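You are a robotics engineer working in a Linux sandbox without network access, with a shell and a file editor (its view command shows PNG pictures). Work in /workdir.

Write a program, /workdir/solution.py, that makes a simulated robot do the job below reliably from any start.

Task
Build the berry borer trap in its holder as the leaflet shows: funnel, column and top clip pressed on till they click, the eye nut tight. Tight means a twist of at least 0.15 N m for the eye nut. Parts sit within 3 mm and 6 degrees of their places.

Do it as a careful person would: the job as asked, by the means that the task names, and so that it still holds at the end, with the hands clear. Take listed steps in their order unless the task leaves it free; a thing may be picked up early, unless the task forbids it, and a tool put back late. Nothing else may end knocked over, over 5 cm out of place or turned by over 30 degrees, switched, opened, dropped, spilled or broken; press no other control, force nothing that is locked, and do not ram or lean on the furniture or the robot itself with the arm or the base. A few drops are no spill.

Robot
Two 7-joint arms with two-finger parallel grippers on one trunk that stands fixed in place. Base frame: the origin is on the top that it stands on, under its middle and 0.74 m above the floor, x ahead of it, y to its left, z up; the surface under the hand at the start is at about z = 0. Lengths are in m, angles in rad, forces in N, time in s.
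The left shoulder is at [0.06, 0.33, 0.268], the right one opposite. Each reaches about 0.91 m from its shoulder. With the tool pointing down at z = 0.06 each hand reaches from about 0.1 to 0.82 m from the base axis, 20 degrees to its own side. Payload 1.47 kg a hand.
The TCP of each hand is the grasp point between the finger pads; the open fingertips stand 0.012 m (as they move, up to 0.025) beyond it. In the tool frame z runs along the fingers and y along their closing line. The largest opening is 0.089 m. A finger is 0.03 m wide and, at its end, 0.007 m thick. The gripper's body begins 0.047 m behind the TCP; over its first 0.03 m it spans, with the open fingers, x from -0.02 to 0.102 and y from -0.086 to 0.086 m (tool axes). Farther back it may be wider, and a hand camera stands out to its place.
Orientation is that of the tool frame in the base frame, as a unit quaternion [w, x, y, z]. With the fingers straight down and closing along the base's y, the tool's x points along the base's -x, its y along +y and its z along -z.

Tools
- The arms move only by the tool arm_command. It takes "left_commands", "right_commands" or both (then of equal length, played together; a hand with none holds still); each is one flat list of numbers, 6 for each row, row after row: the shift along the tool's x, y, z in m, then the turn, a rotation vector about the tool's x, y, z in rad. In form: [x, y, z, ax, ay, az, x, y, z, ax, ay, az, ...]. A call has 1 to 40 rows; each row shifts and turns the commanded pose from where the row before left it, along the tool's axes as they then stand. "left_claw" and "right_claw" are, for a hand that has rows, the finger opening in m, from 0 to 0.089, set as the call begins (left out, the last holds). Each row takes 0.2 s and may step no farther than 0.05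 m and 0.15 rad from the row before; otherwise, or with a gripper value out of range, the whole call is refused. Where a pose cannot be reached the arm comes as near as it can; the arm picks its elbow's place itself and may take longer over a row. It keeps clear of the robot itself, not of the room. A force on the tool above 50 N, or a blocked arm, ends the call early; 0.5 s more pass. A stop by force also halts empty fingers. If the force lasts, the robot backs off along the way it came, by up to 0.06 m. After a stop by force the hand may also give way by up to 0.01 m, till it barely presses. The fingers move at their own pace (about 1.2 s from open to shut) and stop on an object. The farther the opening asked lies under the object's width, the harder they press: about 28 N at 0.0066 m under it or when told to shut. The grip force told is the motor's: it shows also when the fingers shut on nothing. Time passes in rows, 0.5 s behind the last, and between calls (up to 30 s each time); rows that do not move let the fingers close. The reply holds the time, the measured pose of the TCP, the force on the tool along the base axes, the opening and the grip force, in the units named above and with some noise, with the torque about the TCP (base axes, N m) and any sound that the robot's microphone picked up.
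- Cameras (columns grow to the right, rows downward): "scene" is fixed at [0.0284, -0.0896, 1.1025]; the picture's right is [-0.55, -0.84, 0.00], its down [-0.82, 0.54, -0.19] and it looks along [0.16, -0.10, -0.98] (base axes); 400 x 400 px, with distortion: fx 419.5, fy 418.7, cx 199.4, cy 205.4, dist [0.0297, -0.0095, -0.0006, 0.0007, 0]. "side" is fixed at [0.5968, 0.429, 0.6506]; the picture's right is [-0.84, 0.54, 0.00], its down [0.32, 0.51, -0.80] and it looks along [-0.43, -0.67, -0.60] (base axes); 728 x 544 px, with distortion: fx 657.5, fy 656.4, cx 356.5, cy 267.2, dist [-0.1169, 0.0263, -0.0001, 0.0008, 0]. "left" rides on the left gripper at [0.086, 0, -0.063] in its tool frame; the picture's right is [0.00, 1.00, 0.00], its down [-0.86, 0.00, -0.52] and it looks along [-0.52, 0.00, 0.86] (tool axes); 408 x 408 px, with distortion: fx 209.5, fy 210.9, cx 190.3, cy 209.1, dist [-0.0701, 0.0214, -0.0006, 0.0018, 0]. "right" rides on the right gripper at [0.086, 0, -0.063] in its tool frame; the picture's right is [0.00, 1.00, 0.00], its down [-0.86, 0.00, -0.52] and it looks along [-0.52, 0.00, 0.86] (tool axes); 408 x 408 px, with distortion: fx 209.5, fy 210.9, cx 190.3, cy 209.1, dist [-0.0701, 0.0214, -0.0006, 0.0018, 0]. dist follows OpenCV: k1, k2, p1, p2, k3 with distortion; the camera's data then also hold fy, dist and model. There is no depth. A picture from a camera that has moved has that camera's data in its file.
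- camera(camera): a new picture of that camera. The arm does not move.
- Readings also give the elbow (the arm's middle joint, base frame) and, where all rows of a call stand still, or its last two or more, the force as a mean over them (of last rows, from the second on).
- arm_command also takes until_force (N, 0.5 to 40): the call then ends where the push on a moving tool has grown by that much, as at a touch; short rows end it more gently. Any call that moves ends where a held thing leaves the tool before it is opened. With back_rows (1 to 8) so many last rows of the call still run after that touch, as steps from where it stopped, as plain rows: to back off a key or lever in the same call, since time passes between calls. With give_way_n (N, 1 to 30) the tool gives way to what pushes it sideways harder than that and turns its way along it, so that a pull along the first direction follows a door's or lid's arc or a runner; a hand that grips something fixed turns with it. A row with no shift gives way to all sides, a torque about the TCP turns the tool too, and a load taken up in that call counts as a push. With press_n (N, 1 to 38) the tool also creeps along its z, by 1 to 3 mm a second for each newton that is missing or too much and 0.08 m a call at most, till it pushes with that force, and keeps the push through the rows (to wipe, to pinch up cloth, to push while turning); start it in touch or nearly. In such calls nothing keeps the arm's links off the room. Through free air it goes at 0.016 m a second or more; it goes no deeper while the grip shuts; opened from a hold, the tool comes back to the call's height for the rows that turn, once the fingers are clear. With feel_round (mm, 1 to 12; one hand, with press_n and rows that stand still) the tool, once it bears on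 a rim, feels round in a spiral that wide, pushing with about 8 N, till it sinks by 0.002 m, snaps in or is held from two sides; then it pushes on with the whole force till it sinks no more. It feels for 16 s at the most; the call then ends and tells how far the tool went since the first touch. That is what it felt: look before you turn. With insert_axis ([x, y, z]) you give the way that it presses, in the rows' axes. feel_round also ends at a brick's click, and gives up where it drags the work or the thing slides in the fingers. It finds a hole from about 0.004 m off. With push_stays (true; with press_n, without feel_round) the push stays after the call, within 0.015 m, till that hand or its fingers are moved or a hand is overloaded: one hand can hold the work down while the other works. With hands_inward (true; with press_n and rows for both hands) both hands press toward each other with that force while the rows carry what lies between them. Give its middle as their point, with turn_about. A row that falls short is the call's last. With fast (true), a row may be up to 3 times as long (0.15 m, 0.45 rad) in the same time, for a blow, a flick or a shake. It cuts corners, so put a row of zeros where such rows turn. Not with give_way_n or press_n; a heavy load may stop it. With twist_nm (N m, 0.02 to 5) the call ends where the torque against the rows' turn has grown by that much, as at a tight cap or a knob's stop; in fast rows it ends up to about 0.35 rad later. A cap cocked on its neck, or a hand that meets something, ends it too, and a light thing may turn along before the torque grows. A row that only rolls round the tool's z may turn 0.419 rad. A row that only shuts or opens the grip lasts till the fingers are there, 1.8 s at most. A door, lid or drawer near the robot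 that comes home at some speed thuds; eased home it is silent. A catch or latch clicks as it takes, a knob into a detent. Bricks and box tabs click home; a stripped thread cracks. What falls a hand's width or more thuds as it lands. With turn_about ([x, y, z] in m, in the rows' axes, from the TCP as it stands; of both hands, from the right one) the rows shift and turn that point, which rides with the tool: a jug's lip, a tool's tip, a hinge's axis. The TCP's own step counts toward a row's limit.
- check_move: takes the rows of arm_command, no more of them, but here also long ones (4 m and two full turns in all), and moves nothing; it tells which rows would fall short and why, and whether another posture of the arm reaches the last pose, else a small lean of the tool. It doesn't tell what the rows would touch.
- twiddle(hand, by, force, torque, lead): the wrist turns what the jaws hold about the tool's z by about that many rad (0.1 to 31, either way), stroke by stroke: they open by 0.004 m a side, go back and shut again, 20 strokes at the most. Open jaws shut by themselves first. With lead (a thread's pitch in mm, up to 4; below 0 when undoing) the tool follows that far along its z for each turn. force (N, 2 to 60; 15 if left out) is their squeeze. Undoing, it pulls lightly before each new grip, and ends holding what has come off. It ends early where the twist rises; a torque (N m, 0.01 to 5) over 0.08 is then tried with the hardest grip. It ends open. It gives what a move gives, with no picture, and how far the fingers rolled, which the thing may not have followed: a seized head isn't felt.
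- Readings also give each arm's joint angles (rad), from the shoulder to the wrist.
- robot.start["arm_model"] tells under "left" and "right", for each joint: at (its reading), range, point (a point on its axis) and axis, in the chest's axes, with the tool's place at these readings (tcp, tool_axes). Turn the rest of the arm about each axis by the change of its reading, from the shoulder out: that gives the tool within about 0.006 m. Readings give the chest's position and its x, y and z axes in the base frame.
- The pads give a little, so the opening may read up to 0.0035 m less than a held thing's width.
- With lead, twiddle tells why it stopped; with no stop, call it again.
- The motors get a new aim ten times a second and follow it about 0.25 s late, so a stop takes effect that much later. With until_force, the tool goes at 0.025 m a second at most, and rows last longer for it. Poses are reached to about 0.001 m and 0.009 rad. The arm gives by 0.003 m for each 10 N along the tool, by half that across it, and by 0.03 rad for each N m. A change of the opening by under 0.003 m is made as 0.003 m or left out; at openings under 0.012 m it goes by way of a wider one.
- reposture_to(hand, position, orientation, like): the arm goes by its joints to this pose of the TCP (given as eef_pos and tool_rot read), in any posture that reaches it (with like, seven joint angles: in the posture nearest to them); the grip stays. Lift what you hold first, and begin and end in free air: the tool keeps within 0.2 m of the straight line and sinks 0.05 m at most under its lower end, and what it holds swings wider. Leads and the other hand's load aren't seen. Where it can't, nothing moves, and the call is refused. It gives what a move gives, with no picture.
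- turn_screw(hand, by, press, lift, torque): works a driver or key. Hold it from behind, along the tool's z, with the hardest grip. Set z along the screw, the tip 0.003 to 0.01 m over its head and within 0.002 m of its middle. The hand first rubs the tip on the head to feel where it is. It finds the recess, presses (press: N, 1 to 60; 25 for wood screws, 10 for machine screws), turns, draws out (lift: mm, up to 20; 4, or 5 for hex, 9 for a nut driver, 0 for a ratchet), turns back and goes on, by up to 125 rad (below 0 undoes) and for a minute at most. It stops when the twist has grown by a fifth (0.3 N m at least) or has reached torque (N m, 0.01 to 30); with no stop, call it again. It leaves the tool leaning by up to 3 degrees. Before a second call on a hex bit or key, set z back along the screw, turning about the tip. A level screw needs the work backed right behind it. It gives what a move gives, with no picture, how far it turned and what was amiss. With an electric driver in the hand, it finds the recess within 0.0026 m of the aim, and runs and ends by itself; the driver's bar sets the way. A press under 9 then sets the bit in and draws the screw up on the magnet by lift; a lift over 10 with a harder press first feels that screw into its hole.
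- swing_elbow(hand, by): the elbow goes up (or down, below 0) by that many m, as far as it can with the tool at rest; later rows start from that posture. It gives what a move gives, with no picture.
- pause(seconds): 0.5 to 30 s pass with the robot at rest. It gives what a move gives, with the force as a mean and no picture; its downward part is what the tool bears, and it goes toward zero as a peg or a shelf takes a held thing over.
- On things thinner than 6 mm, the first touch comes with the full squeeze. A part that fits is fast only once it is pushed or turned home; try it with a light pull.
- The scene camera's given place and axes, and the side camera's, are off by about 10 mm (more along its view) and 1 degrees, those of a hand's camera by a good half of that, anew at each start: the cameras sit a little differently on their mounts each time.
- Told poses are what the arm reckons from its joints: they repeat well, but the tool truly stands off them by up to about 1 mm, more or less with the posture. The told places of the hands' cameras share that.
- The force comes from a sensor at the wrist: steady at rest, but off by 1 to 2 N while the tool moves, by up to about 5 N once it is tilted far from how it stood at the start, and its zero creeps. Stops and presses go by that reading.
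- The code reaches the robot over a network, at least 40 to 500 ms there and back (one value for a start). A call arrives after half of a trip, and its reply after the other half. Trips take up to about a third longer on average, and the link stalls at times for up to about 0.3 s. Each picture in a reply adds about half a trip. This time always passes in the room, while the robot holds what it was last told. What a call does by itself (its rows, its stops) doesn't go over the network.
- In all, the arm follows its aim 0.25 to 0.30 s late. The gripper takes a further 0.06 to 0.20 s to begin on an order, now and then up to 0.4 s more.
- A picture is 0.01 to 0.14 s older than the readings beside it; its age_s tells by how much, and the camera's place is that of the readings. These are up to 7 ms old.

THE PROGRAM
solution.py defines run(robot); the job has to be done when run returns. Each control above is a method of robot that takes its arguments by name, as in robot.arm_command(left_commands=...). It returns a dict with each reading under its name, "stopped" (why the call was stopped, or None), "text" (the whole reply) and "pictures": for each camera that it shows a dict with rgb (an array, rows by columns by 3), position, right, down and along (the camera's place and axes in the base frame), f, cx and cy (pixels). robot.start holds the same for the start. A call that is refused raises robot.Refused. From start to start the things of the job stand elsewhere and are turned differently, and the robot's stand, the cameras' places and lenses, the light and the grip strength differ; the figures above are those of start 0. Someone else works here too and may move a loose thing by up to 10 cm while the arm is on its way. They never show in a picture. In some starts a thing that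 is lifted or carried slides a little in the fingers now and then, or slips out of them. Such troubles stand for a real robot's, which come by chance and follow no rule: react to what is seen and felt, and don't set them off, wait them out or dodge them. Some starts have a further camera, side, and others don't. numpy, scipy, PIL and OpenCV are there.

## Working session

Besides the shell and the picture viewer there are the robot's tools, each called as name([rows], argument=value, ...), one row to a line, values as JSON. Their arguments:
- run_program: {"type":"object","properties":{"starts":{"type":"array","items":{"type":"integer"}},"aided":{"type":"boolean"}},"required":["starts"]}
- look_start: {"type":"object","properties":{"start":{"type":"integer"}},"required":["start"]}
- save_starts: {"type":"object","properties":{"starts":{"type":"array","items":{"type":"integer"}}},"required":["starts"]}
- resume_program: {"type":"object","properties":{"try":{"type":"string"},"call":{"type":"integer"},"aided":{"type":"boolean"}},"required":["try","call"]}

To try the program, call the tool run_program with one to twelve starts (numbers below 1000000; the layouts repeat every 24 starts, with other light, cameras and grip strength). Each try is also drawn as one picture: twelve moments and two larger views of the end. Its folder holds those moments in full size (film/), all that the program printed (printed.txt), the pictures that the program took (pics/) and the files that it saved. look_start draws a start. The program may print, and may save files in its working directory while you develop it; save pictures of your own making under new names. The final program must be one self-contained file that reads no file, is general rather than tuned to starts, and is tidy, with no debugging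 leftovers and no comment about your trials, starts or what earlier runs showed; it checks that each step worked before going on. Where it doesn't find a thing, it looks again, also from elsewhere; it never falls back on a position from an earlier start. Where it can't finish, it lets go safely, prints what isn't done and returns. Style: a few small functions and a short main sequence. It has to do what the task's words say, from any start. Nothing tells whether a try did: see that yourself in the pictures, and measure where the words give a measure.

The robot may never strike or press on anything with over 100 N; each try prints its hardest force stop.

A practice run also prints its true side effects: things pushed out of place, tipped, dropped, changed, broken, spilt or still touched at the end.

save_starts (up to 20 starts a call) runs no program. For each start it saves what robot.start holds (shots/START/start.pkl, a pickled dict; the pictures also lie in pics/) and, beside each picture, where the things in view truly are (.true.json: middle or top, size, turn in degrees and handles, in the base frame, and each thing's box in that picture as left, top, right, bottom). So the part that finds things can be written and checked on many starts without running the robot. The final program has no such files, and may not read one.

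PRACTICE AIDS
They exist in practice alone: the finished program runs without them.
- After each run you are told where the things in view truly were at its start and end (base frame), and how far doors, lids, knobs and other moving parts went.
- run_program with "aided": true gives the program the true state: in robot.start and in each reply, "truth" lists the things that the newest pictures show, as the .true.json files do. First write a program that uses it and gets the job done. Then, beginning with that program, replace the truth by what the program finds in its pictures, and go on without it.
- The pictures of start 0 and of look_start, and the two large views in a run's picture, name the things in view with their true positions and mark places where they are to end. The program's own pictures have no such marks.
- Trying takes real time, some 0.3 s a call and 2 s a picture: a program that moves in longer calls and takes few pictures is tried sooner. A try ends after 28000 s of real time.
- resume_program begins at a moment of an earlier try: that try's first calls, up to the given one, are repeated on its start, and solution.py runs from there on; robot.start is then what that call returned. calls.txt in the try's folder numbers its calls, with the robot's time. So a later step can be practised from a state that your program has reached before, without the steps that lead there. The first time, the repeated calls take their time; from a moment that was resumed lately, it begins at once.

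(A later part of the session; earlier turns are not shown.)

```bash
cd /workdir && cat src/g_job.py
```

```text
# ---------------------------------------------------------------- the leaflet's steps

@dataclass(eq=False)
class Step:
    """A part's seat. Lengths are in mm."""
    kind: Kind
    on: Kind  # the part that bears it
    place: np.ndarray  # its pose in that part's frame
    entry: float  # how far above its seat it first meets the trap
    low: float  # how far above its seat it may stop and yet be let go
    drop: float = 0.0  # how far above its seat the fingers can go no farther
    wide: float = 0.0  # how far outward it keeps till it enters
    press: tuple = ()  # for a part that clicks: the height and the opening at which the fingertips press on it

    def seats(self, trap, height=0.0, aside=(0, 0)):
        """All poses in which the part sits alike, or is alike so far off its seat."""
        bearer = next(thing for thing in trap if thing.kind is self.on)
        alike = spins(12 if self.kind is NUT else self.kind.symmetry)
        return bearer.pose @ self.place @ pose(np.r_[aside, height] * MM) @ alike

    def seat(self, trap, part, height=0.0, aside=(0, 0)):
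        seats = self.seats(trap, height, aside)
        return seats[gap(seats, part.pose)[1].argmin()]

    def offset(self, trap, part):
        """How far a part is from its seat: sideways and upward."""
        x, y, z = (inv(self.seats(trap)[0]) @ part.pose)[:3, 3] / MM
        return np.hypot(x, y), z

    def bears(self, trap, part, height=2.5):
        """Whether a part stands upright on its seat, or no higher than so far above it."""
        aside, above = self.offset(trap, part)
        return aside < 2.5 and -2.5 < above < height and lean_of(part.pose) < 6 * DEG


STEPS = [Step(JAR, HOLDER, shift(z=8 * MM), entry=25, low=18),
         Step(STRAINER, JAR, shift(z=4 * MM), entry=58, low=30),
         Step(FUNNEL, JAR, shift(z=52 * MM), entry=10, low=6, press=(68.2, 0)),
         Step(COLUMN, FUNNEL, shift(z=50 * MM), entry=18.2, low=10, press=(85, 10)),
         *[Step(VANE, COLUMN, turn @ shift(x=36.8 * MM), entry=73, low=20, wide=2.5) for turn in spins(4)],
         Step(VIAL, COLUMN, shift(z=48 * MM), entry=37, low=28, drop=14),
         Step(CLIP, COLUMN, shift(z=75 * MM), entry=10, low=6, press=(33, 10)),
         Step(ROOF, CLIP, shift(z=18 * MM), entry=39, low=8),
         Step(NUT, CLIP, shift(z=49 * MM), entry=8, low=5)]

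BACK, LIFT, HOVER = 0.07, 0.08, 0.04
PITCH, TIGHT = 1 * MM, 0.22
PECKS = (0, 0), (0, 0.9), (0, -0.9), (-1, 0), (1, 0), (-0.9, 1.5), (-0.9, -1.5)  # mm


# ---------------------------------------------------------------- choosing grips

def tilt_cost(tools):
    return 0.5 * lean_of(tools, -Z) ** 2


def open_hands(grips):
    return hand_balls(grips["width"] + AJAR)


def variants(kind, grips):
    """The grips, once for each turn in which the part looks alike."""
    grips = np.repeat(grips, kind.symmetry)
    grips["tool"] = np.tile(spins(kind.symmetry), (len(grips) // kind.symmetry, 1, 1)) @ grips["tool"]
    return grips


def picking_ways(part, grips):
    goals = part.pose @ grips["tool"]
    before = goals @ shift(z=-BACK)
    return np.stack([before, goals, np.where(grips["rough"][:, None, None], before, shift(z=LIFT) @ goals)], 1)


def setting_ways(cell, step, tools):
    """For tool poses in the part's frame and each seat, the way down to it and off, and the cost of the tool's tilt."""
    goals = (step.seats(cell.trap, step.drop) @ tools[:, None]).reshape(-1, 4, 4)
    above = shift(z=(step.entry - step.drop) * MM + HOVER) @ goals
    return np.stack([above, goals, goals @ shift(z=-0.05)], 1), tilt_cost(goals)


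def setting_costs(cell, arm, step, part, hints, count):
    """For each of a part's grips, the cost of setting it with an arm; those with low hints are tried first."""
    grips = part.kind.grips
    ways, costs = setting_ways(cell, step, grips["tool"])
    seats = len(ways) // len(grips)
    totals = arm.reach(ways, np.repeat(working_hand(grips["width"]), seats, 0), cell.obstacles(part),
                       costs + np.repeat(grips["cost"] + hints, seats), count=count)[1]
    return totals.reshape(-1, seats).min(1) - hints


def takers(kind, costs, givers):
    """The grips that set a part best, and their costs for each of the giver's hands: infinite where hands would meet."""
    best = np.argsort(costs)[:96 // kind.symmetry]
    grips = kind.grips[best]
    grips["cost"] = costs[best]
    grips = variants(kind, grips)
    hands = carried(grips["tool"], open_hands(grips))
    room = np.array([room_between(hands, giver) for giver in givers])
    return grips, grips["cost"] + np.where(room > MM, 0.004 / np.maximum(room, MM), np.inf)


def plan_pick(cell, step, part):
    """The cost of picking a part, the arm, and grips by which it can be set, if need be by way of the other hand."""
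    kind, plans = part.kind, []
    grips = variants(kind, kind.grips)
    ways = picking_ways(part, grips)
    hints = np.minimum(tilt_cost(ways[:, 1]).reshape(-1, kind.symmetry).min(1), 2)
    for count, handed in ((80, False), (400, True)):
        setting = {arm: setting_costs(cell, arm, step, part, hints, count) if step else kind.grips["cost"]
                   for arm in cell.arms}
        for arm in cell.arms:
            onward = setting[arm]
            if handed:
                givers = carried(kind.grips["tool"], open_hands(kind.grips))
                onward = np.minimum(onward, 2 + kind.grips["cost"] + takers(kind, setting[arm.other], givers)[1].min(1))
            grips["cost"] = tilt_cost(ways[:, 1]) + np.repeat(onward, kind.symmetry)
            totals = arm.reach(ways, open_hands(grips), cell.obstacles(part), grips["cost"], count=count)[1]
            plans.append((totals.min(), arm, grips[totals < totals.min() + 1]))
        plans.sort(key=FIRST)
        if plans[0][0] < 4:
            break
    return plans[0]


def rough_grips(part):
    """Grips from above across any side of a part, good enough to get it out of a corner."""
    points, centre = apply(part.pose, part.kind.shape.edges[0]), apply(part.pose, part.kind.shape.filling.mean(0))
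    grips = []
    for turn, tilt, lean, aside in itertools.product(spins(24), np.arange(-3, 4) * 0.3, (0, -0.35, 0.35), (0, -1, 1, -2, 2)):
        tip = pose(centre) @ turn @ spin(X, lean) @ spin(Y, tilt) @ DOWN @ shift(x=aside * (0.003 + part.kind.shape.radius / 6))
        tip = tip @ shift(z=min((tip[2, 3] - 15 * MM * abs(tip[2, 0]) - 0.5 * MM) / -tip[2, 2], 8 * MM))
        x, y, z = apply(inv(tip), points).T
        held, beyond = (y[(np.abs(x) < 15 * MM + more) & (z < more)] for more in (-0.5 * MM, 2 * MM))
        if len(held) and np.ptp(beyond) < min(np.ptp(held) + 6 * MM, WIDEST - AJAR):
            tool = tip @ shift(0, (held.max() + held.min()) / 2, -tip_depth(np.ptp(held)))
            grips.append((inv(part.pose) @ tool, np.ptp(held), tilt_cost(tool) + abs(lean) + 0.3 * abs(aside), True))
    return np.array(grips, GRIP)


def plan_rough_pick(cell, part):
    grips, plans = rough_grips(part), []
    for arm in cell.arms:
        totals = arm.reach(picking_ways(part, grips), open_hands(grips), cell.obstacles(part), grips["cost"], count=200)[1]
        plans.append((totals.min(initial=np.inf), arm, grips[np.isfinite(totals)]))
    return min(plans, key=FIRST)


def meeting_places(cell, giver, grips):
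    """Ways for the giver's hand where the other can take its load by one of some grips, and their costs."""
    taker, part = giver.other, giver.load
    poses = np.tile(np.eye(4), (6000, 1, 1))
    poses[:, :3, :3] = Rotation.from_quat(cell.random.normal(size=(len(poses), 4))).as_matrix()
    places = poses[:, :3, 3] = cell.random.uniform((0.22, -0.3, 0.14), (0.5, 0.3, 0.26), (len(poses), 3))
    grips = cell.random.choice(grips, len(poses))
    giving, taking = poses @ inv(giver.hold), poses @ grips["tool"]
    costs = grips["cost"] + 20 * np.maximum(0.18 - np.linalg.norm((places - cell.trap[0].middle)[:, :2], axis=1), 0)
    for arm, tools in ((giver, giving), (taker, taking)):
        costs += 2 - 2 * (tools[:, :3, 2] * unit(places - arm.chain.points[1] - 0.15 * Z)).sum(1)
    giving, taking = np.stack([giving, giving @ shift(z=-0.05)], 1), np.stack([taking @ shift(z=-BACK), taking], 1)
    takers_q, costs = taker.reach(taking, open_hands(grips), cell.obstacles(part), costs, count=150)
    givers_q, costs = giver.reach(giving, giver.tool_balls(), cell.obstacles(part), costs, count=150)
    good = np.isfinite(costs)
    links = [np.concatenate(arm.chain.links(q[good])[1:], 1) for arm, q in ((giver, givers_q), (taker, takers_q))]
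    costs[good] += np.where(room_between(*links) > 0.02, 0, np.inf)
    return giving, costs


# ---------------------------------------------------------------- handling parts

def grasp(arm, part, grip):
    """Go in along the fingers and shut them on a part."""
    goal = part.pose @ grip["tool"]
    arm.move(goal @ shift(z=-0.8 * BACK))
    arm.touch(goal, 6, 5 * MM)
    if gap(goal, arm.tool)[0] < 3 * MM:
        arm.open(0)
        width = arm.reading("width")
        if width > MM and (grip["rough"] or -4 * MM < width - grip["width"] < 2.5 * MM):
            arm.load, arm.hold = part, inv(grip["tool"])
            return
        arm.open(max(width, grip["width"]) + AJAR)
    arm.failures.append(goal)
    arm.glide(goal @ shift(z=-BACK))
    raise Trouble(f"the {arm.hand} hand got no hold of the {part.name}")


def release(arm):
    arm.load = None
    arm.open(arm.reading("width") + AJAR)
    arm.move(arm.aim @ shift(z=-0.05))


def bring_a_hand(cell, ways, width):
    """Bring one of the hands, opened so far, to the beginning of one of some ways; returns the arm and the way."""
    for arm in sorted(cell.arms, key=lambda arm: gap(arm.tool, ways[0, 0])[0] + lean_of(arm.tool, -Z)):
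        best = arm.go_to_any(ways, tool_balls=hand_balls(width))
        if best is not None:
            arm.open(width)
            return arm, ways[best]
    raise Trouble("no hand can get at the part")


def pick(cell, step, part):
    """Look at a part from close by, and lift it."""
    for _ in range(4):
        _, arm, grips = plan_pick(cell, step, part)
        if not len(grips):
            _, arm, grips = plan_rough_pick(cell, part)
        if not len(grips):
            cell.lose(part, "offers no grip")
        ways = picking_ways(part, grips)
        arm.open(grips["width"].min() + AJAR)
        best = arm.go_to_any(ways, grips["cost"], tool_balls=open_hands(grips))
        if best is None:
            arm.failures += list(ways[:, 0])
            continue
        arm.open(grips[best]["width"] + AJAR)
        if not cell.see_again(part, [arm.look()]):
            cell.lose(part)
        alike = variants(part.kind, grips[[best]])
        ways = picking_ways(part, alike)
        best = gap(ways[:, 0], arm.tool)[1].argmin()
        room = room_among(carried(ways[best, 1], open_hands(alike[best])), cell.obstacles(part))
        if is_near(ways[best, 0], arm.tool) and room > -MM:
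            grasp(arm, part, alike[best])
            arm.glide(ways[best, 2])
            if not alike[best]["rough"]:
                return arm
            put_down(cell, arm)
            cell.lose(part, "was moved into the open")
    raise Trouble(f"the {part.name} could not be picked")


def hand_over(cell, step, giver):
    """Pass a part to the other hand, in a grip by which it can be set."""
    taker, part = giver.other, giver.load

    def givers_hand():
        return carried(inv(giver.hold), hand_balls(giver.reading("width") + AJAR))

    setting = setting_costs(cell, taker, step, part, 0, 400)
    for _ in range(4):
        grips, (costs,) = takers(part.kind, setting, [givers_hand()])
        grips["cost"] = costs
        grips = grips[costs < costs.min() + 0.5]
        if not len(grips) or giver.go_to_any(*meeting_places(cell, giver, grips)) is None:
            continue
        links = np.concatenate(giver.chain.links(giver.posture[None])[1:], 1)[0]
        best = taker.go_to_any(picking_ways(part, grips)[:, :2], grips["cost"], links, open_hands(grips))
        if best is None:
            giver.failures.append(giver.tool)
            continue
        taker.open(grips[best]["width"] + AJAR)
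        if not cell.see_load(giver, [taker.look(), giver.look()]):
            break
        room = room_between(carried(grips[best]["tool"], open_hands(grips[best])), givers_hand())
        if is_near(picking_ways(part, grips)[best, 0], taker.tool) and room > -MM:
            grasp(taker, part, grips[best])
            return release(giver)
    put_down(cell, giver)
    raise Trouble(f"the {part.name} could not be passed to the other hand")


def put_down(cell, arm):
    """Lay a held part on a free place of the bench, between the robot and the leaflet."""
    part, kind = arm.load, arm.load.kind
    leaflet = next(thing for thing in cell.things if thing.kind is LEAFLET)
    corners = np.vstack([each.chain.base[0, :3] for each in cell.arms] + [apply(leaflet.pose, x * X) for x in (-0.3, 0.3)])
    spots = cell.random.dirichlet([0.7] * 4, 400) @ corners * [1, 1, 0]
    balls = np.c_[spots + 0.06 * Z, np.full(len(spots), kind.shape.radius)][:, None]
    room = np.minimum(room_among(balls, cell.obstacles(part)[1:], 0.07),
                      room_between(balls, np.vstack([each.chain.base for each in cell.arms])) - 0.08)
    far = np.abs(np.linalg.norm(spots - cell.trap[0].middle, axis=1) - 0.22)
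    spots = spots[np.argsort(far - 10 * room)[:5]]
    places, costs = zip(*[(pose(spot) @ turn @ rest @ like, 0.3 * min(i, 1)) for spot in spots for turn in spins(8)
                          for i, rest in enumerate(kind.rests) for like in spins(kind.symmetry)])
    anyhow = [pose(spot + kind.shape.radius * Z) @ turn @ DOWN @ arm.hold for spot in spots for turn in spins(8)]
    goals = np.array([*places, *anyhow]) @ inv(arm.hold)
    ways = np.stack([shift(z=HOVER + kind.shape.radius) @ goals, goals, goals @ shift(z=-0.05)], 1)
    costs = tilt_cost(goals) + [*costs, *[4] * len(anyhow)]
    best = arm.go_to_any(ways, costs, tool_balls=hand_balls(arm.reading("width") + AJAR))
    if best is None:
        raise Trouble(f"there is no way to put the {part.name} down")
    arm.touch(shift(z=-0.06) @ goals[best], 3, 2.5 * MM)
    release(arm)
    part.pose = goals[best] @ arm.hold


def clear_holder(cell, parts):
    """Move aside the parts that the growing trap would make hard to get at."""
    later = copy.copy(cell)
    later.trap = cell.trap[:1]
    for done, (step, part) in enumerate(zip(STEPS, parts)):
        later.things = [thing for thing in cell.things if thing not in parts[:done]] + later.trap[1:]
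        if np.linalg.norm(part.middle - cell.trap[0].middle) < 0.17 and done > 2 and part.kind is not VANE:
            if plan_pick(later, step, part)[0] > max(plan_pick(cell, None, part)[0] + 4.5, 6):
                persist(cell, part, lambda: put_down(cell, cell.carrier(part) or pick(cell, None, part)))
        later.trap.append(Thing(step.kind, step.seats(later.trap)[0]))


# ---------------------------------------------------------------- setting parts

def watch(cell, arm, step, shunned):
    """A picture from the other hand of where a part enters its seat."""
    seat = step.seats(cell.trap)[0]
    body = arm.body(None, hand_balls(arm.reading("width") + AJAR))
    down = max(0.0, arm.load.pose[2, 3] - seat[2, 3])
    beside = np.vstack([body + [0, 0, -share * down, 0.004] for share in (0, 0.5, 1)])
    arm.other.open(WIDEST)
    return cell.look_at(apply(seat, (step.entry + 10) * MM * Z), 0.19, 0.4, [shunned], [arm.other], beside)


def tool_over(cell, arm, step, height, aside=(0, 0)):
    """The tool pose that puts the load so many mm off its seat."""
    return step.seat(cell.trap, arm.load, height, aside) @ inv(arm.hold)


def present(cell, step, part):
    """Bring a held part over its seat and measure it there from several sides; returns the arm that holds it."""
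    for _ in range(4):
        arm = cell.carrier(part)
        ways, costs = setting_ways(cell, step, inv(arm.hold)[None])
        hand = working_hand(arm.reading("width"))
        if arm.go_to_any(ways, np.where(costs + arm.doubts(ways) < 3, costs, np.inf), tool_balls=hand) is None:
            hand_over(cell, step, arm)
            continue
        views = watch(cell, arm, step, np.cross(Z, arm.tool[:3, 1])) + [arm.look()]
        if not cell.see_load(arm, views):
            views += watch(cell, arm, step, views[0].eye - part.middle)
            if not cell.see_load(arm, views):
                put_down(cell, arm)
                raise Trouble(f"the {part.name} does not show in the hand")
        room = room_among(carried(tool_over(cell, arm, step, step.low - 3), hand), cell.obstacles(part))
        if is_near(tool_over(cell, arm, step, step.entry + HOVER / MM), arm.tool) and room > 0:
            close = step.entry + 10, (step.wide, 0)
            arm.touch(tool_over(cell, arm, step, *close), 4, 5 * MM)
            views = [arm.other.look()]
            views += watch(cell, arm, step, views[0].eye - part.middle) + [arm.look()]
            if cell.see_load(arm, views) and gap(step.seat(cell.trap, part, *close), part.pose)[0] < 4 * MM:
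                return arm
            arm.touch(shift(z=HOVER) @ arm.aim, 6, 5 * MM)
    raise Trouble(f"the {part.name} could not be brought over its seat")


def lower(cell, arm, step):
    """Lower a held part into its seat; where it catches, try a little to the sides."""
    part, height = arm.load, step.entry
    for aside in PECKS:
        arm.touch(tool_over(cell, arm, step, height + 3, aside), 5)
        free = arm.reading("force")[2]
        arm.touch(tool_over(cell, arm, step, step.drop - 3, aside), 3)
        height = step.offset(cell.trap, part)[1]
        if height < step.low:
            return
        arm.touch(tool_over(cell, arm, step, height + 3, aside), 8)
        if step.kind is NUT and arm.reading("force")[2] < free - 1.4:  # it is on the thread: the trap hangs on it
            arm.glide(tool_over(cell, arm, step, height, aside))
            return
    arm.failures.append(tool_over(cell, arm, step, step.drop))
    arm.touch(tool_over(cell, arm, step, step.entry + 25), 8, 5 * MM)
    raise Trouble(f"the {part.name} catches {height:.0f} mm above its seat")


def press_home(cell, step, part):
    """Press on a part with the fingertips till it clicks."""
    height, width = np.array(step.press) * MM
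    goals = part.pose @ spins(4) @ shift(z=height) @ DOWN @ shift(z=-tip_depth(width))
    arm, way = bring_a_hand(cell, np.stack([shift(z=z) @ goals for z in (0.025, 3 * MM)], 1), width)
    arm.touch(shift(z=-0.01) @ way[1], 4)
    cell.call("arm_command", **{f"{arm.hand}_commands": [0.0] * 6 * 12}, press_n=38)
    arm.move(shift(z=0.025) @ way[0])


def screw(cell, part):
    """Turn the nut down the stud by half turns till it is tight."""
    goals = part.pose @ spins(2) @ shift(z=17 * MM) @ DOWN @ shift(z=-tip_depth(6 * MM))
    rolls = [goals @ spin(Z, angle) for angle in np.linspace(0, PI + 0.3, 5)]
    arm, way = bring_a_hand(cell, np.stack([shift(z=HOVER) @ goals, *rolls], 1), 0.04)
    arm.touch(way[1], 4, 5 * MM)
    tight, strokes = False, 0
    while not tight and strokes < 14:
        start = way[1] @ shift(z=min(strokes, 8) * PITCH / 2)
        arm.roll(start, -0.4)
        arm.open(0)
        tight = (arm.roll(start @ shift(z=PITCH / 2) @ spin(Z, PI), 0.1, twist_nm=TIGHT)
                 and arm.roll(arm.aim @ spin(Z, 0.3), 0.02, twist_nm=TIGHT))
        arm.open(0.04)
        strokes += 1
    arm.move(shift(z=0.05) @ arm.aim)
    if not tight:
        raise Trouble("the eye nut does not get tight")


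def is_seated(cell, step, part, views):
    """Fit a part that was let go at its seat to the pictures; tells whether it sits there."""
    seat = part.pose = step.seat(cell.trap, part)
    fit(views, cell.trap, cell.trap_slacks(), cell.things)
    upright = pose(part.middle, seat[:3, :3]) @ spin(X, PI / 2)
    rating = search(part, views, cell.things, upright, 16 * MM, 0, (3 * MM, 1), trust=1.2)
    return rating > PLAUSIBLE and step.bears(cell.trap, part)


def check_seat(cell, step, part):
    """Make sure that a part sits in its place, looking from more sides while it does not seem to."""
    views, middle = [arm.look() for arm in cell.arms], part.middle
    for looks in range(3):
        if looks:
            views += cell.look_at(middle, 0.19, 0.5, [views[-1].eye - middle])
        if is_seated(cell, step, part, views):
            return
    cell.lose(part)


def set_part(cell, step, part):
    if not cell.carrier(part) and not step.bears(cell.trap, part, step.low if step.press or step.kind is NUT else 2.5):
        pick(cell, step, part)
    if cell.carrier(part):
        arm = present(cell, step, part)
        lower(cell, arm, step)
        release(arm)
    if step.press and not cell.heard("snap"):
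        press_home(cell, step, part)
    if step.kind is NUT:
        screw(cell, part)
    if not (step.press and cell.heard("snap")):
        check_seat(cell, step, part)
        if step.press:
            raise Trouble(f"the {part.name} did not click")
    part.pose = step.seat(cell.trap, part)
    cell.trap.append(part)


def persist(cell, part, work, seats=()):
    """Do some work with a part; after each trouble, draw the hands back, find the part if it is lost, and try again."""
    for _ in range(10):
        try:
            if part not in cell.things:
                slots = [slot for slot in cell.slots if all(gap(slot, thing.pose)[0] > 8 * MM for thing in cell.things)]
                cell.seek(part, [*seats] + (slots if part.kind is VANE else []))
            return work()
        except Trouble as trouble:
            print(trouble)
            for arm in cell.arms:
                arm.back_off(part)
    raise Trouble(f"the {part.name} could not be handled")


def mount(cell, step, part):
    cell.sounds.clear()
    for arm in cell.arms:
        arm.failures.clear()
    persist(cell, part, lambda: set_part(cell, step, part), step.seats(cell.trap)[:1])


def stand_clear(cell):
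    """Lay down whatever is still held, and take the hands away from the work."""
    for arm in cell.arms:
        try:
            if arm.load:
                put_down(cell, arm)
            arm.retire()
        except Trouble as trouble:
            print(trouble)


def run(robot):
    cell = Cell(robot)
    try:
        found = cell.survey([FUNNEL, ROOF, JAR, COLUMN, CLIP, STRAINER, VIAL, NUT])
        parts = sorted(found, key=lambda part: [step.kind for step in STEPS].index(part.kind))
        clear_holder(cell, parts)
        for step, part in zip(STEPS, parts):
            mount(cell, step, part)
    except Trouble as trouble:
        left = [step.kind.name for step in STEPS[len(cell.trap[1:]):]]
        print(f"Stopped: {trouble}. Not done: {', '.join(left)}.")
    stand_clear(cell)
```

```bash
cd /workdir && cat src/c_things.py
```

```text
# ---------------------------------------------------------------- the gripper

WIDEST = 89 * MM
AJAR = 14 * MM  # how much wider than a thing the fingers open


def tip_depth(width):
    """How far the fingertips stand beyond the TCP at this opening."""
    return np.sqrt(0.055 ** 2 - (width / 2 - 0.009) ** 2) - 0.030


def hand_balls(width):
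    """Balls (x, y, z, radius) that cover the gripper at each opening, in the tool frame; the last two, its camera."""
    width = np.asarray(width)
    finger = [(x, 3.5, -z, 3.5) for x in (-11.5, -4, 4, 11.5) for z in (3.5, 11, 19)]
    finger += [(x, 8, -z, 8) for x in (-7, 7) for z in (28, 40)] + [(0, 12, -52, 16), (0, 24, -70, 16)]
    finger = np.array(finger) * MM + np.stack([0 * width, width / 2, tip_depth(width), 0 * width], -1)[..., None, :]
    body = np.array([(0, y * side, z, r) for side in (1, -1) for y, z, r in ((20, -68, 24), (22, -95, 36))]
                    + [(0, 0, -130, 50), (-40, 0, -85, 28), (58, 0, -88, 14), (91, 0, -70, 22)]) * MM
    return np.concatenate([finger, finger * [1, -1, 1, 1], np.broadcast_to(body, np.shape(width) + body.shape)], -2)


def working_hand(width):
    """Balls that cover the gripper as it shuts on a width, or lets go."""
    return np.concatenate([hand_balls(width)[..., :-8, :], hand_balls(width + AJAR)], -2)


def carried(poses, balls):
    """Balls given in a frame, at each pose of that frame."""
    centres = balls[..., :3] @ np.swapaxes(poses[..., :3, :3], -1, -2) + poses[..., None, :3, 3]
    return np.concatenate([centres, np.broadcast_to(balls[..., 3:], centres.shape[:-1] + (1,))], -1)


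def room_between(balls, others):
    """The least distance between two sets of balls, for each row of them."""
    if others.ndim == 2:
        distances = cdist(others[:, :3], balls[..., :3].reshape(-1, 3)) - others[:, 3:]
        return (distances.min(0).reshape(balls.shape[:-1]) - balls[..., 3]).min(-1)
    offsets = balls[..., None, :3] - others[..., None, :, :3]
    return (np.sqrt(np.einsum("...i,...i", offsets, offsets)) - balls[..., 3:] - others[..., None, :, 3]).min((-1, -2))


def room_among(balls, things, enough=0.05):
    """The least distance between a set of balls and some things, for each row of balls."""
    rows = balls.reshape(-1, *balls.shape[-2:])
    least = np.full(len(rows), enough)
    for thing in things:
        bulk, reach = thing.kind.bulk, rows[..., 3] + thing.kind.berth
        room = cdist(apply(thing.pose, bulk.middle[None]), rows.reshape(-1, 4)[:, :3]).reshape(reach.shape) - bulk.radius - reach
        for distance in (bulk.box_distance, bulk.distance):
            near = (room < least[:, None]) & (least[:, None] > -0.01)
            if near.any():
                room[near] = np.maximum(room[near], distance(apply(inv(thing.pose), rows[near][:, :3])) - reach[near])
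        least = np.minimum(least, room.min(1))
    return least.reshape(balls.shape[:-2])


# ---------------------------------------------------------------- the things of the job

# A grip: the tool's pose in the thing's frame, and so on. In a rough one the thing may settle anyhow.
GRIP = np.dtype([("tool", float, (4, 4)), ("width", float), ("cost", float), ("rough", bool)])


@dataclass(eq=False)
class Kind:
    """A kind of thing, in its own frame: z up from its foot."""
    name: str
    shape: Shape
    colour: list = None
    symmetry: int = 4  # how many turns about z look alike
    tilts: tuple = ((0, 0),)  # the ways it can lie, the usual one first: degrees about z, then degrees of tipping
    pinches: tuple = ()  # where fingers can hold it: (x, z, closing axis, width, bite, cost), in mm
    rolls: bool = False  # whether it can roll about z between the fingers
    reversible: bool = False  # whether it looks much the same end for end
    berth: float = 0.0  # how much wider the arms keep from it
    bulk: Shape = None  # what the arms keep from, where that is more than what is seen

    def __post_init__(self):
        self.bulk = self.bulk or self.shape

    @cached_property
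    def rests(self):
        """Its poses at rest on the bench, with its middle over the origin."""
        turns = [spin(X, tip * DEG) @ spin(Z, about * DEG) @ pose(-self.shape.middle) for about, tip in self.tilts]
        return [shift(z=-apply(turn, self.bulk.corners)[:, 2].min()) @ turn for turn in turns]

    @cached_property
    def grips(self):
        """Grips from all sides of each pinch that leave the rest of the thing untouched."""
        grips = []
        for x, z, axis, width, bite, cost in self.pinches:
            across = unit(np.cross(axis, -Z))
            straight = pose((x * MM, 0, z * MM), np.c_[across, axis, np.cross(across, axis)])
            for angle, flip, aside, share in itertools.product(range(0, 360, 15), spins(2), (0, -9, 9), (1, 0.55)):
                tip = straight @ spin(Y, angle * DEG) @ flip @ shift(aside * MM, 0, share * bite * MM)
                grips.append((tip @ shift(z=-tip_depth(width * MM)), width * MM,
                              cost + 0.04 * abs(aside) + 1.2 * (1 - share), False))
        grips = np.array(grips, GRIP)
        hands = [carried(grips["tool"] @ shift(z=-back), hand_balls(grips["width"] + wider))
                 for back, wider in ((0, 2 * MM), (0, AJAR), (12 * MM, AJAR), (25 * MM, AJAR))]
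        return grips[room_among(np.concatenate(hands, 1), [Thing(self, np.eye(4))], 2 * MM) > 0.2 * MM]


@dataclass(eq=False)
class Thing:
    kind: Kind
    pose: np.ndarray

    @property
    def middle(self):
        return apply(self.pose, self.kind.shape.middle)

    @property
    def name(self):
        return self.kind.name


def besides(thing, things):
    return [other for other in things if other is not thing]


# Colours against the bench's, as logarithms of brightness, red to green and yellow to blue:
# the mean and the spread of each shade, the most telling shade first.
WHITE = [((0.45, -0.1, -0.17), (0.45, 0.07, 0.08))]
BLACK = [((-0.6, -0.11, -0.2), (0.3, 0.07, 0.09)), ((-1.3, -0.06, -0.18), (0.35, 0.12, 0.11))]
STEEL = [((0.05, -0.18, -0.3), (0.45, 0.07, 0.1))]
GREEN = [((-0.3, -0.6, -0.05), (0.55, 0.22, 0.15))]
RED = [((-0.4, 0.85, 0.32), (0.5, 0.3, 0.2))]
YELLOW = [((-0.15, 0.07, 0.85), (0.5, 0.1, 0.3))]
WOOD = [((0.57, 0.015, 0.12), (0.22, 0.06, 0.07))]
DARK_WOOD = [((0.2, 0.15, 0.3), (0.3, 0.1, 0.13))]
BENCH_COLOUR = (4.7, 0.1, 0.17), (0.6, 0.11, 0.15)

HOLDER = Kind("holder", Shape(*tube(110, 51.6, (8, 33)), loft(SQUARE, (106, 0), (106, 8.1))), WOOD)
RACK = Kind("rack", Shape(box((-35, 35), (-90, 90), (0, 20))), DARK_WOOD, 2)
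SHEET = shift(0, -0.0962, 0.003) @ spin(X, 60.7 * DEG)
LEAFLET = Kind("leaflet", Shape(apply(SHEET, box((-210, 210), (0, 302), (-2, 0)))), WHITE, 1, berth=3 * MM,
               bulk=Shape(np.array([box((-210, 210), (-97, 97), (0, 0))[0], box((-210, 210), (50, 56), (267, 267))[0]])))
JAR = Kind("catch jar", Shape(*tube(50, 44.6, (0, 62)), loft(SQUARE, (48, 0), (48, 4))), WHITE, reversible=True,
           tilts=((0, 0), (0, 90), (0, 180)), pinches=((0, 50, Y, 50, 14, 0), (0, 14, Y, 50, 14, 0.5)))
STRAINER = Kind("lift strainer", Shape(*tube(42, 36, (0, 9)), loft(SQUARE, (40, 0), (40, 2)),
                                       loft(ROUND, (6, 1), (6, 62)), loft(ROUND, (9, 61), (13, 63), (13, 76), (9, 78))),
                GREEN, tilts=((0, 0), (0, 102)), rolls=True,
                pinches=((0, 70, Y, 13, 8, 0), (0, 30, Y, 6, 10, 0.5), (0, 4.5, Y, 42, 8, 1)))
FUNNEL = Kind("funnel", Shape(loft(SQUARE, (57, 0), (57, 14.4)), loft(DISC, (43, 14), (43, 23.6)),
                              loft(DISC, (43, 23.5), (134, 49.7)), loft(SQUARE, (26, 48), (26, 50)),
                              loft(SQUARE, (17, 49), (17, 66.4), (13.5, 68.2)),
                              *fourfold(box((0, 65.3), (-5, 5), (48.7, 50)), box((62.3, 65.3), (-4.8, 4.8), (49, 76)),
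                                        box((52, 65.3), (1.8, 4.8), (49, 76)), box((52, 65.3), (-4.8, -1.8), (49, 76)))),
              RED, tilts=((0, 0), (0, 52), (0, 180)), pinches=((0, 60, Y, 17, 8.5, 0), (0, 7, Y, 57, 6, 0.5)))
COLUMN = Kind("column", Shape(*tube(24, 18.4, (0, 85)), *fourfold(box((11, 18), (1.85, 4.85), (0, 73)),
                                                                 box((11, 18), (-4.85, -1.85), (0, 73)))),
              BLACK, tilts=((0, 90), (45, 90), (0, 0), (0, 180)), reversible=True,
              pinches=((0, 60, Y, 36, 10, 0), (0, 42, Y, 36, 10, 0.3), (0, 18, Y, 36, 10, 0.5)))
VANE = Kind("vane", Shape(box((-24.5, 24.5), (-1.5, 1.5), (0, 72))), RED, 2, tilts=((0, 90),),
            pinches=((0, 56, Y, 3, 12, 0), (0, 16, Y, 3, 12, 0.5), (0, 18, X, 49, 1.6, 1), (0, 54, X, 49, 1.6, 1)))
SLOT_PITCH = 36 * MM
SLOTS = [shift(0, (k - 1.5) * SLOT_PITCH, 4 * MM) for k in range(4)]
ROW = Kind("row of vanes", Shape(*[apply(slot, box((-24.5, 24.5), (-1.5, 1.5), (16, 72))) for slot in SLOTS]), RED, 2,
           bulk=RACK.shape)
VIAL = Kind("lure vial", Shape(loft(ROUND, (16, 0), (16, 42)), loft(ROUND, (14, 41), (14, 50.3), (10.6, 52))), YELLOW + WHITE, 12,
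            reversible=True, tilts=((0, 0), (0, 90), (0, 180)), pinches=((0, 37, Y, 16, 7, 0), (0, 10, Y, 16, 7, 0.5)))
CLIP = Kind("top clip", Shape(loft(SQUARE, (31, 0), (31, 33)), loft(ROUND, (6, 32), (6, 57)),
                              *fourfold(box((0, 28), (-4, 4), (0, 3.5)))),
            WHITE, tilts=((0, 0), (0, 112), (45, 90)), rolls=True, pinches=((0, 22, Y, 31, 12, 0), (0, 48, Y, 6, 8, 0.8)))
ROOF = Kind("rain roof", Shape(loft(DISC, (136, 0), (136, 3), (38, 20)), loft(ROUND, (30, 19), (30, 31))), GREEN, 12,
            tilts=((0, 0), (0, 152), (0, 180)), pinches=((0, 27, Y, 30, 5.5, 0), (62, 1.9, unit(X + 2.9 * Z), 6, 4, 1.5)))
NUT = Kind("eye nut", Shape(loft(ROUND, (22, 0), (22, 13)), *hoop(11, 6, 24.2)), STEEL, 2, tilts=((0, 110), (0, 0)), rolls=True,
           pinches=((0, 26, Y, 6, 9, 0), *[(0, 7, unit(X + k * 0.18 * Y), 22, 7, 0.5 + k * k) for k in (0, 1, -1)]))

BENCH = Kind("bench", Shape(box((-2000, 2000), (-2000, 2000), (-100, 0))))
BEHIND = Kind("whatever is behind the shoulders", Shape(*[box((-500, -170), y, (0, 2000)) for y in ((-900, -300), (300, 900))]))
CLUTTER = Kind("whatever is not yet found", Shape(box((250, 2000), (-2000, 2000), (0, 280))))
WALL = Kind("wall", Shape(box((-2000, 2000), (0, 300), (0, 650))))
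MAST = Kind("camera mast", Shape(loft(ROUND, (104, 0), (104, 50), (70, 88)), box((-118, 55), (-27, 27), (82, 108)),
                                 apply(shift(-0.02, 0, 0.1) @ spin(Y, -0.38), box((-25, 25), (-22, 22), (0, 900)))),
            berth=5 * MM)
```

```bash
cd /workdir && cat src/d_sight.py
```

```text
# ---------------------------------------------------------------- sight

SURE, PLAUSIBLE = 0.29, 0.17  # agreements

# How loose a thing's pose is: in metres along three axes, and in degrees about them.
ON_BENCH = (0.02, 0.02, 0.3 * MM), (0.3, 0.3, 20)
IN_HAND = (0.01, 0.01, 1.5 * MM), (1, 1, 15)  # z along the closing line
ANYHOW = 0.01, 15


def narrowed(loose):
    """How loose a pose still is once it has been measured."""
    return np.minimum(loose[0], MM), np.minimum(loose[1], 1.5)


class Slack:
    """How far some things, or a camera, may be off along and about the axes of a frame."""

    def __init__(self, metres, degrees, frame=None, things=()):
        self.spread = np.r_[np.broadcast_to(metres, 3), np.broadcast_to(degrees, 3) * DEG]
        self.frame, self.things = frame, things
        self.found = np.zeros(6)  # the correction so far, in units of the spread

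    @property
    def pose(self):
        return pose(*(self.found * self.spread).reshape(2, 3))

    def correct(self, step):
        before = self.pose
        self.found = self.found + step
        for thing in self.things:
            thing.pose = self.frame @ self.pose @ inv(self.frame @ before) @ thing.pose


def sample(image, pixels):
    """The image's values at some pixels, interpolated."""
    flat = pixels.reshape(-1, pixels.shape[-2], 2).astype(np.float32)
    values = cv2.remap(image, flat, None, cv2.INTER_LINEAR, borderMode=cv2.BORDER_REPLICATE)
    return values.reshape(pixels.shape[:-1] + image.shape[2:])


def doubled(normals):
    """Unit vectors at twice the angle, so that opposite normals count alike."""
    x, y = normals.T
    return np.c_[x * x - y * y, 2 * x * y]


class View:
    """A picture, with the robot as it stood."""

    def __init__(self, picture, mount, robot_balls):
        self.image = cv2.GaussianBlur(picture["rgb"].astype(np.float32), (0, 0), 0.6)
        axes = Rotation.from_matrix(np.c_[picture["right"], picture["down"], picture["along"]])
        self.told, self.mount, self.drift = pose(picture["position"], axes.as_matrix()), mount, Slack(0.8 * MM, 0.15)
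        self.lens = np.array([[picture["f"], 0, picture["cx"]], [0, picture["fy"], picture["cy"]], [0, 0, 1]])
        self.distortion = np.array(picture["dist"], float)
        grid = np.mgrid[1.5:self.image.shape[0]:4, 1.5:self.image.shape[1]:4][::-1].transpose(1, 2, 0)
        rays = cv2.undistortPoints(grid.reshape(-1, 1, 2), self.lens, self.distortion).reshape(grid.shape)
        rays = unit(np.dstack([rays, np.ones(grid.shape[:2])])) @ self.pose[:3, :3].T
        centres = robot_balls[:, :3] - self.eye
        along = rays @ centres.T
        struck = (along > 0) & ((centres ** 2).sum(1) - along ** 2 < (robot_balls[:, 3] + MM) ** 2)
        self.robot_depth = np.where(struck, along, 9).min(-1)
        colours = self.colours(self.image[2::4, 2::4])
        bench = (rays[..., 2] < -0.4) & (self.robot_depth == 9) & (np.abs(colours - BENCH_COLOUR[0]) < BENCH_COLOUR[1]).all(-1)
        self.bench_colour = np.median(np.vstack([colours[bench], np.tile(BENCH_COLOUR[0], (50, 1))]), 0)

    @property
    def pose(self):
        return self.told @ self.mount.pose @ self.drift.pose

    @property
    def eye(self):
        return self.pose[:3, 3]

    @staticmethod
    def colours(rgb):
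        return np.log(rgb + 8) @ np.array([[1 / 3, 1, 0.5], [1 / 3, -1, 0.5], [1 / 3, 0, -1]], np.float32)

    def likeness(self, shades, rgb):
        """How much some of the picture's values are like one of some shades, from 0 to 1."""
        seen = self.colours(rgb) - self.bench_colour
        return 1 / (1 + np.min([(((seen - mean) / spread) ** 2).mean(-1) for mean, spread in shades], 0) ** 3)

    def project(self, points):
        """The pixels of some points, and whether the picture shows them unhidden by the robot."""
        local = apply(inv(self.pose), points)
        x, y = (local[..., i] / np.maximum(local[..., 2], MM) for i in (0, 1))
        k1, k2, p1, p2, k3 = self.distortion
        r = np.minimum(x * x + y * y, 3)
        gain = 1 + r * (k1 + r * (k2 + r * k3))
        u = (x * gain + 2 * p1 * x * y + p2 * (r + 2 * x * x)) * self.lens[0, 0] + self.lens[0, 2]
        v = (y * gain + 2 * p2 * x * y + p1 * (r + 2 * y * y)) * self.lens[1, 1] + self.lens[1, 2]
        shown = (local[..., 2] > 0.02) & (u > 2) & (v > 2) & (u < self.image.shape[1] - 3) & (v < self.image.shape[0] - 3)
        depth = self.robot_depth[(v * shown / 4).astype(int), (u * shown / 4).astype(int)]
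        return np.stack([u, v], -1), shown & ((local ** 2).sum(-1) < depth ** 2)

    def scale(self, point):
        """How many pixels a metre takes up at a point."""
        return self.lens[0, 0] / np.linalg.norm(point - self.eye)

    def shows(self, points, things):
        """Whether the picture shows some points, unhidden by the robot and by some things."""
        shown, eye = self.project(points)[1], self.eye
        rays = unit(points - eye)
        for thing in things:
            shape, frame = thing.kind.shape, inv(thing.pose)
            near = shown & (np.linalg.norm(np.cross(rays, thing.middle - eye), axis=1) < shape.radius)
            if near.any():
                shown[near] = ~shape.hides(apply(frame, points[near]), apply(frame, eye), -0.1 * MM)
        return shown

    def outline(self, thing, others):
        """The points of a thing's outline that show, their pixels, and the outline's normals there."""
        points, along = thing.kind.shape.outline(apply(inv(thing.pose), self.eye))
        points, along = apply(thing.pose, points), along @ thing.pose[:3, :3].T
        shown = self.shows(points, besides(thing, others))
        pixels = self.project(points[shown])[0]
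        tangents = self.project(points[shown] + 0.1 * MM * along[shown])[0] - pixels
        return points[shown], pixels, unit(tangents[:, ::-1] * [1, -1] + 1e-12)

    @cached_property
    def edges(self):
        """For each pixel, how much it lies on an edge, as a vector at twice the angle of the edge's normal."""
        scale = np.linalg.norm(self.image, axis=2, keepdims=True) + 40
        gx, gy = (cv2.Scharr(self.image, -1, *order) / (32 * scale) for order in ((1, 0), (0, 1)))
        vectors = np.dstack([(gx * gx - gy * gy).sum(2), 2 * (gx * gy).sum(2)])
        strength = np.sqrt(np.linalg.norm(vectors, axis=2)) + 1e-6
        return vectors / (strength * (cv2.dilate(strength, np.ones((3, 3))) + 0.02))[..., None]

    def without(self, things):
        """This view, less the edges that some things account for."""
        view, marks = copy.copy(self), np.ones(self.image.shape[:2], np.uint8)
        for thing in things:
            columns, rows = self.outline(thing, things)[1].round().astype(int).T
            marks[rows, columns] = 0
        view.edges = self.edges * cv2.erode(marks, None)[..., None]
        return view

    def uncovered(self, things):
        """For each pixel, whether neither the robot nor one of some things is there."""
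        covered = cv2.resize((self.robot_depth < 9).astype(np.uint8), self.image.shape[1::-1])
        for thing in things:
            for solid in (thing.kind.bulk if thing.kind.berth else thing.kind.shape).solids:
                corners = apply(thing.pose, solid.reshape(-1, 3))
                corners = np.vstack([corners, (corners + np.roll(corners, 1, 0)) / 2, (corners + corners[::-1]) / 2])
                corners = corners[apply(inv(self.pose), corners)[:, 2] > 0.02]
                if len(corners):
                    cv2.fillConvexPoly(covered, cv2.convexHull(self.project(corners)[0].round().astype(np.int32)), 1)
        return 1 - cv2.dilate(covered, None, iterations=2)

    def nearest_edges(self, pixels, normals, reach):
        """How far along each normal the best edge lies, and how clear it is."""
        steps = np.arange(-reach - 1, reach + 1.01, 0.5)
        line = pixels[:, None] + steps[:, None] * normals[:, None]
        profile = sum(sample(self.image, line + k * normals[:, None, ::-1] * [1, -1]) for k in (-1, 0, 1)) / 3
        slope = np.linalg.norm(profile[:, 2:] - profile[:, :-2], axis=-1)
        before, here, after = slope[:, :-2], slope[:, 1:-1], slope[:, 2:]
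        contrast = (here >= before) * (here > after) * here / (np.linalg.norm(profile[:, 2:-2], axis=-1) + 40)
        offsets = steps[2:-2] + 0.25 * (before - after) / np.minimum(before - 2 * here + after, -1e-6)
        best = np.arange(len(pixels)), (np.sqrt(contrast) * np.exp(-(steps[2:-2] / reach) ** 2)).argmax(1)
        return np.clip(offsets[best], -reach, reach), np.minimum(contrast[best] / 0.1, 1) ** 2


def fit(views, things, slacks, others, reaches=(4, 2.5, 1.5, 1.5)):
    """Correct the slacks, and each view's drift, till the things' outlines lie on the pictures' edges."""
    slacks = list(slacks) + [view.drift for view in views]
    for reach in reaches:
        blocks = []
        for view, thing in itertools.product(views, things):
            points, pixels, normals = view.outline(thing, others)
            if len(points) < 5:
                continue
            moved = view.project(points + 0.01 * MM * np.eye(3)[:, None])[0]
            gradient = ((moved - pixels) * normals).sum(-1).T / (0.01 * MM)
            rows = np.zeros((len(points), len(slacks), 6))
            for i, slack in enumerate(slacks):
                if thing in slack.things or slack in (view.mount, view.drift):
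                    frame, sense = (slack.frame, 1) if slack.things else (view.pose, -1)
                    levers = np.stack([gradient, np.cross(points - frame[:3, 3], gradient)], 1) @ frame[:3, :3]
                    rows[:, i] = sense * levers.reshape(-1, 6) * slack.spread
            blocks.append((rows.reshape(len(points), -1), *view.nearest_edges(pixels, normals, reach)))
        if not blocks:
            return
        rows, offsets, clarity = map(np.concatenate, zip(*blocks))
        found, step = np.concatenate([slack.found for slack in slacks]), np.zeros(rows.shape[1])
        for scale in np.array([2, 1, 1, 1]) * max(0.5, reach / 4):
            weighted = rows.T * (clarity / (1 + ((offsets - rows @ step) / scale) ** 2) ** 2 / (3 * scale) ** 2)
            step = np.linalg.solve(weighted @ rows + np.eye(len(step)), weighted @ offsets - found)
        for slack, part in zip(slacks, step.reshape(-1, 6)):
            slack.correct(part)


def agreement(thing, views, others, shifts=np.zeros((1, 3)), blurs=None):
    """How well a thing's outline and colour agree with the pictures, from 0 to 1, for each of some shifts."""
    sums, counts = np.zeros((2, len(shifts))), np.zeros((2, 1))
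    for i, view in enumerate(views):
        points, _, normals = view.outline(thing, others)
        filling = apply(thing.pose, thing.kind.shape.filling)
        filling = filling[view.shows(filling, besides(thing, others))]
        if len(points) > 4 and len(filling):
            stride = len(points) // 120 + 1 if blurs else 1
            edges = sample(blurs[i] if blurs else view.edges, view.project(points[::stride] + shifts[:, None])[0])
            sums[0] += stride * (edges * doubled(normals[::stride])).sum((1, 2))
            sums[1] += view.likeness(thing.kind.colour, sample(view.image, view.project(filling + shifts[:, None])[0])).sum(1)
            counts += [[len(points)], [len(filling)]]
    outline, colour = sums / (counts + [[50], [3]])
    return outline * (0.25 + 0.75 * np.minimum(colour / 0.6, 1))


def right_way_round(thing, views, others):
    """A thing's pose, turned end for end if clearly more of its outline then lies on edges."""
    middle = pose(thing.kind.shape.middle)
    poses, support = [thing.pose, thing.pose @ middle @ DOWN @ inv(middle)], [10, 0]
    for view, i in itertools.product(views, (0, 1)):
        _, pixels, normals = view.outline(Thing(thing.kind, poses[i]), besides(thing, others))
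        if len(pixels):
            support[i] += (sample(view.edges, pixels) * doubled(normals)).sum() - 0.2 * len(pixels)
    return poses[np.argmax(support)]


def best_fit(thing, guesses, views, others, axes, loose, reach):
    """Fit a thing from each of some poses, loose along and about some axes; returns the best agreement and its pose."""
    results, drifts = [(0.0, thing.pose)], [view.drift.found for view in views]
    for thing.pose in guesses:
        fit(views, [thing], [Slack(*loose, pose(thing.middle, axes), [thing])], others, (reach, reach, 2.5, 1.5))
        if thing.kind.reversible:
            thing.pose = right_way_round(thing, views, others)
        results.append((agreement(thing, views, others)[0], thing.pose))
        for view, drift in zip(views, drifts):
            view.drift.found = drift
    return max(results, key=FIRST)


def search(thing, views, others, frame, span, turn, loose, trust=1.0):
    """Try a thing's poses across a frame's x-y plane and about its z axis, fit the best; returns its agreement.

    A pose close to its present one is preferred by the factor trust.
    """
    start, step, axes = thing.pose, max(span / 5, 2 * MM), frame[:3, :3]
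    offsets = np.arange(-round(span / step), round(span / step) + 1) * step
    shifts = np.array(list(itertools.product(offsets, offsets))) @ axes[:, :2].T
    angles = np.linspace(-turn, turn, 2 * int(np.ceil(turn / max(2 * step / thing.kind.shape.radius, 0.07))) + 1)
    turned = [frame @ spin(Z, angle) @ inv(frame) @ start for angle in angles]
    widths = [step * view.scale(thing.middle) for view in views]
    blurs = [cv2.GaussianBlur(view.edges, (0, 0), 0.6 * width) for view, width in zip(views, widths)]
    scores = np.array([agreement(Thing(thing.kind, T), views, besides(thing, others), shifts, blurs)
                       for T in turned]).reshape(len(angles), len(offsets), len(offsets))
    scores[scores < ndimage.maximum_filter(scores, 3)] = 0
    peaks = [pose(shifts[best % len(shifts)]) @ turned[best // len(shifts)]
             for best in np.argsort(-scores, axis=None)[:4] if scores.flat[best] > 0.6 * scores.max() > 0]
    close = best_fit(thing, [start], views, others, axes, narrowed(loose), 3)
    anywhere = best_fit(thing, [start] + peaks, views, others, axes, loose, round(1.5 + np.median(widths)))
    rating, thing.pose = close if trust * close[0] > anywhere[0] else anywhere
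    return rating


def search_anyhow(kind, spot, views, others):
    """The thing of a kind that agrees best with the pictures, near a spot and turned any way, and its agreement."""
    step = 1.5 * MM + kind.shape.radius / 14
    places = spot + step * np.mgrid[-8:9, -8:9, -8:9].reshape(3, -1).T
    lattice = np.mgrid[-11:12, -11:12].reshape(2, -1).T[:, None]
    turns = [pose(turn=turn) @ pose(-kind.shape.middle) for turn in Rotation.random(2400 // kind.symmetry, 0).as_matrix()]
    scores = np.zeros((len(turns), len(places)), np.float32)
    for view in views:
        width, centre = step * view.scale(spot), view.project(spot)[0]
        coloured = cv2.dilate(view.likeness(kind.colour, view.image), None, iterations=2).astype(np.float32)
        blur = cv2.GaussianBlur(view.edges * coloured[..., None], (0, 0), 0.6 * width)
        nearest = cdist((view.project(places)[0] - centre) / width, lattice[:, 0]).argmin(1)
        for turn, score in zip(turns, scores):
            _, pixels, normals = view.outline(Thing(kind, pose(spot) @ turn), [])
            stride = len(pixels) // 80 + 1
            if len(pixels):
                edges = sample(blur, pixels[::stride] + width * lattice).reshape(len(lattice), -1)
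                score += (edges @ doubled(normals[::stride]).ravel())[nearest] / (len(pixels) / stride + 10)
    guesses = [pose(places[scores[i].argmax()]) @ turns[i] for i in np.argsort(-scores.max(1))[:24]]
    thing, reach = Thing(kind, guesses[0]), round(2 + 1.3 * step * views[0].scale(spot))
    rating, thing.pose = best_fit(thing, guesses, views, others, np.eye(3), ANYHOW, reach)
    return rating, thing


def likely_spots(kind, heights, views, others):
    """The places at some heights where the pictures best show a patch of a kind's colour and size, beside other things."""
    step = max(4 * MM, kind.shape.radius / 10)
    points = np.stack(np.meshgrid(np.arange(-0.17, 1.05, step), np.arange(-0.9, 0.6, step), heights), -1).swapaxes(1, 2)
    votes, counts = np.zeros((2, *points.shape[:-1]))
    for view in views:
        pixels, shown = view.project(points)
        weight = shown * sample(view.uncovered(others), pixels) / ((points - view.eye) ** 2).sum(-1)
        votes += weight * sample(view.likeness(kind.colour[:1], view.image), pixels)
        counts += weight
    votes /= counts + 2
    size = kind.shape.radius / step * np.array([1, 0, 1])
    patches = ndimage.gaussian_filter(votes, 0.3 * size) - ndimage.gaussian_filter(votes, size)
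    patches[patches < ndimage.maximum_filter(patches, int(size[0]) + 2)] = 0
    best = np.argsort(-patches, axis=None)[:6]
    return points.reshape(-1, 3)[best[patches.flat[best] > 0.02]]


def best_views(thing, views, others):
    """The nearest of the views that show much of a thing."""
    filling, others = apply(thing.pose, thing.kind.shape.filling), besides(thing, others)
    shares = [view.shows(filling, others).mean() for view in views]
    showing = [view for view, share in zip(views, shares) if share > 0.35 * max(shares)]
    return sorted(showing, key=lambda view: -view.scale(thing.middle))[:4 + int(20 * thing.kind.shape.radius)]


def sighting(kind, place, views, others, span=4 * MM, turn=0.0):
    """The agreement of a thing of a kind that stands at about a place, and that thing."""
    thing = Thing(kind, place)
    views = best_views(thing, views, others)
    rating = search(thing, views, others, pose(thing.middle), span, turn, ON_BENCH) if views else 0.0
    return rating if len(views) > 1 else min(rating, PLAUSIBLE), thing


def sighting_at_rest(kind, rest, spot, views, others):
    turn = PI / kind.symmetry if lean_of(rest) % PI < 0.01 else PI
    return sighting(kind, pose(spot * [1, 1, 0]) @ rest, views, others, 5 * MM + 0.55 * kind.shape.radius, turn)


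def usual_sightings(kind, views, others):
    """Sightings of a thing that stands on the bench in its usual way."""
    for spot in likely_spots(kind, [apply(kind.rests[0], kind.shape.filling)[:, 2].mean()], views, others):
        yield sighting_at_rest(kind, kind.rests[0], spot, views, others)


def best_sighting(kind, places, spots, views, others):
    """The best sighting at some places, or near some spots: at rest on the bench or, if that agrees better, anyhow."""
    results = [(0.0, None)] + [sighting(kind, place, views, others) for place in places]
    for spot in spots:
        if spot[2] < kind.shape.radius + 0.04:
            results += [sighting_at_rest(kind, rest, spot, views, others) for rest in kind.rests]
        near = best_views(Thing(kind, pose(spot - kind.shape.middle)), views, others)
        if kind.pinches and len(near) > 1:
            rating, thing = search_anyhow(kind, spot, near, others)
            results.append((rating / 1.15, thing))
    return max(results, key=FIRST)
```

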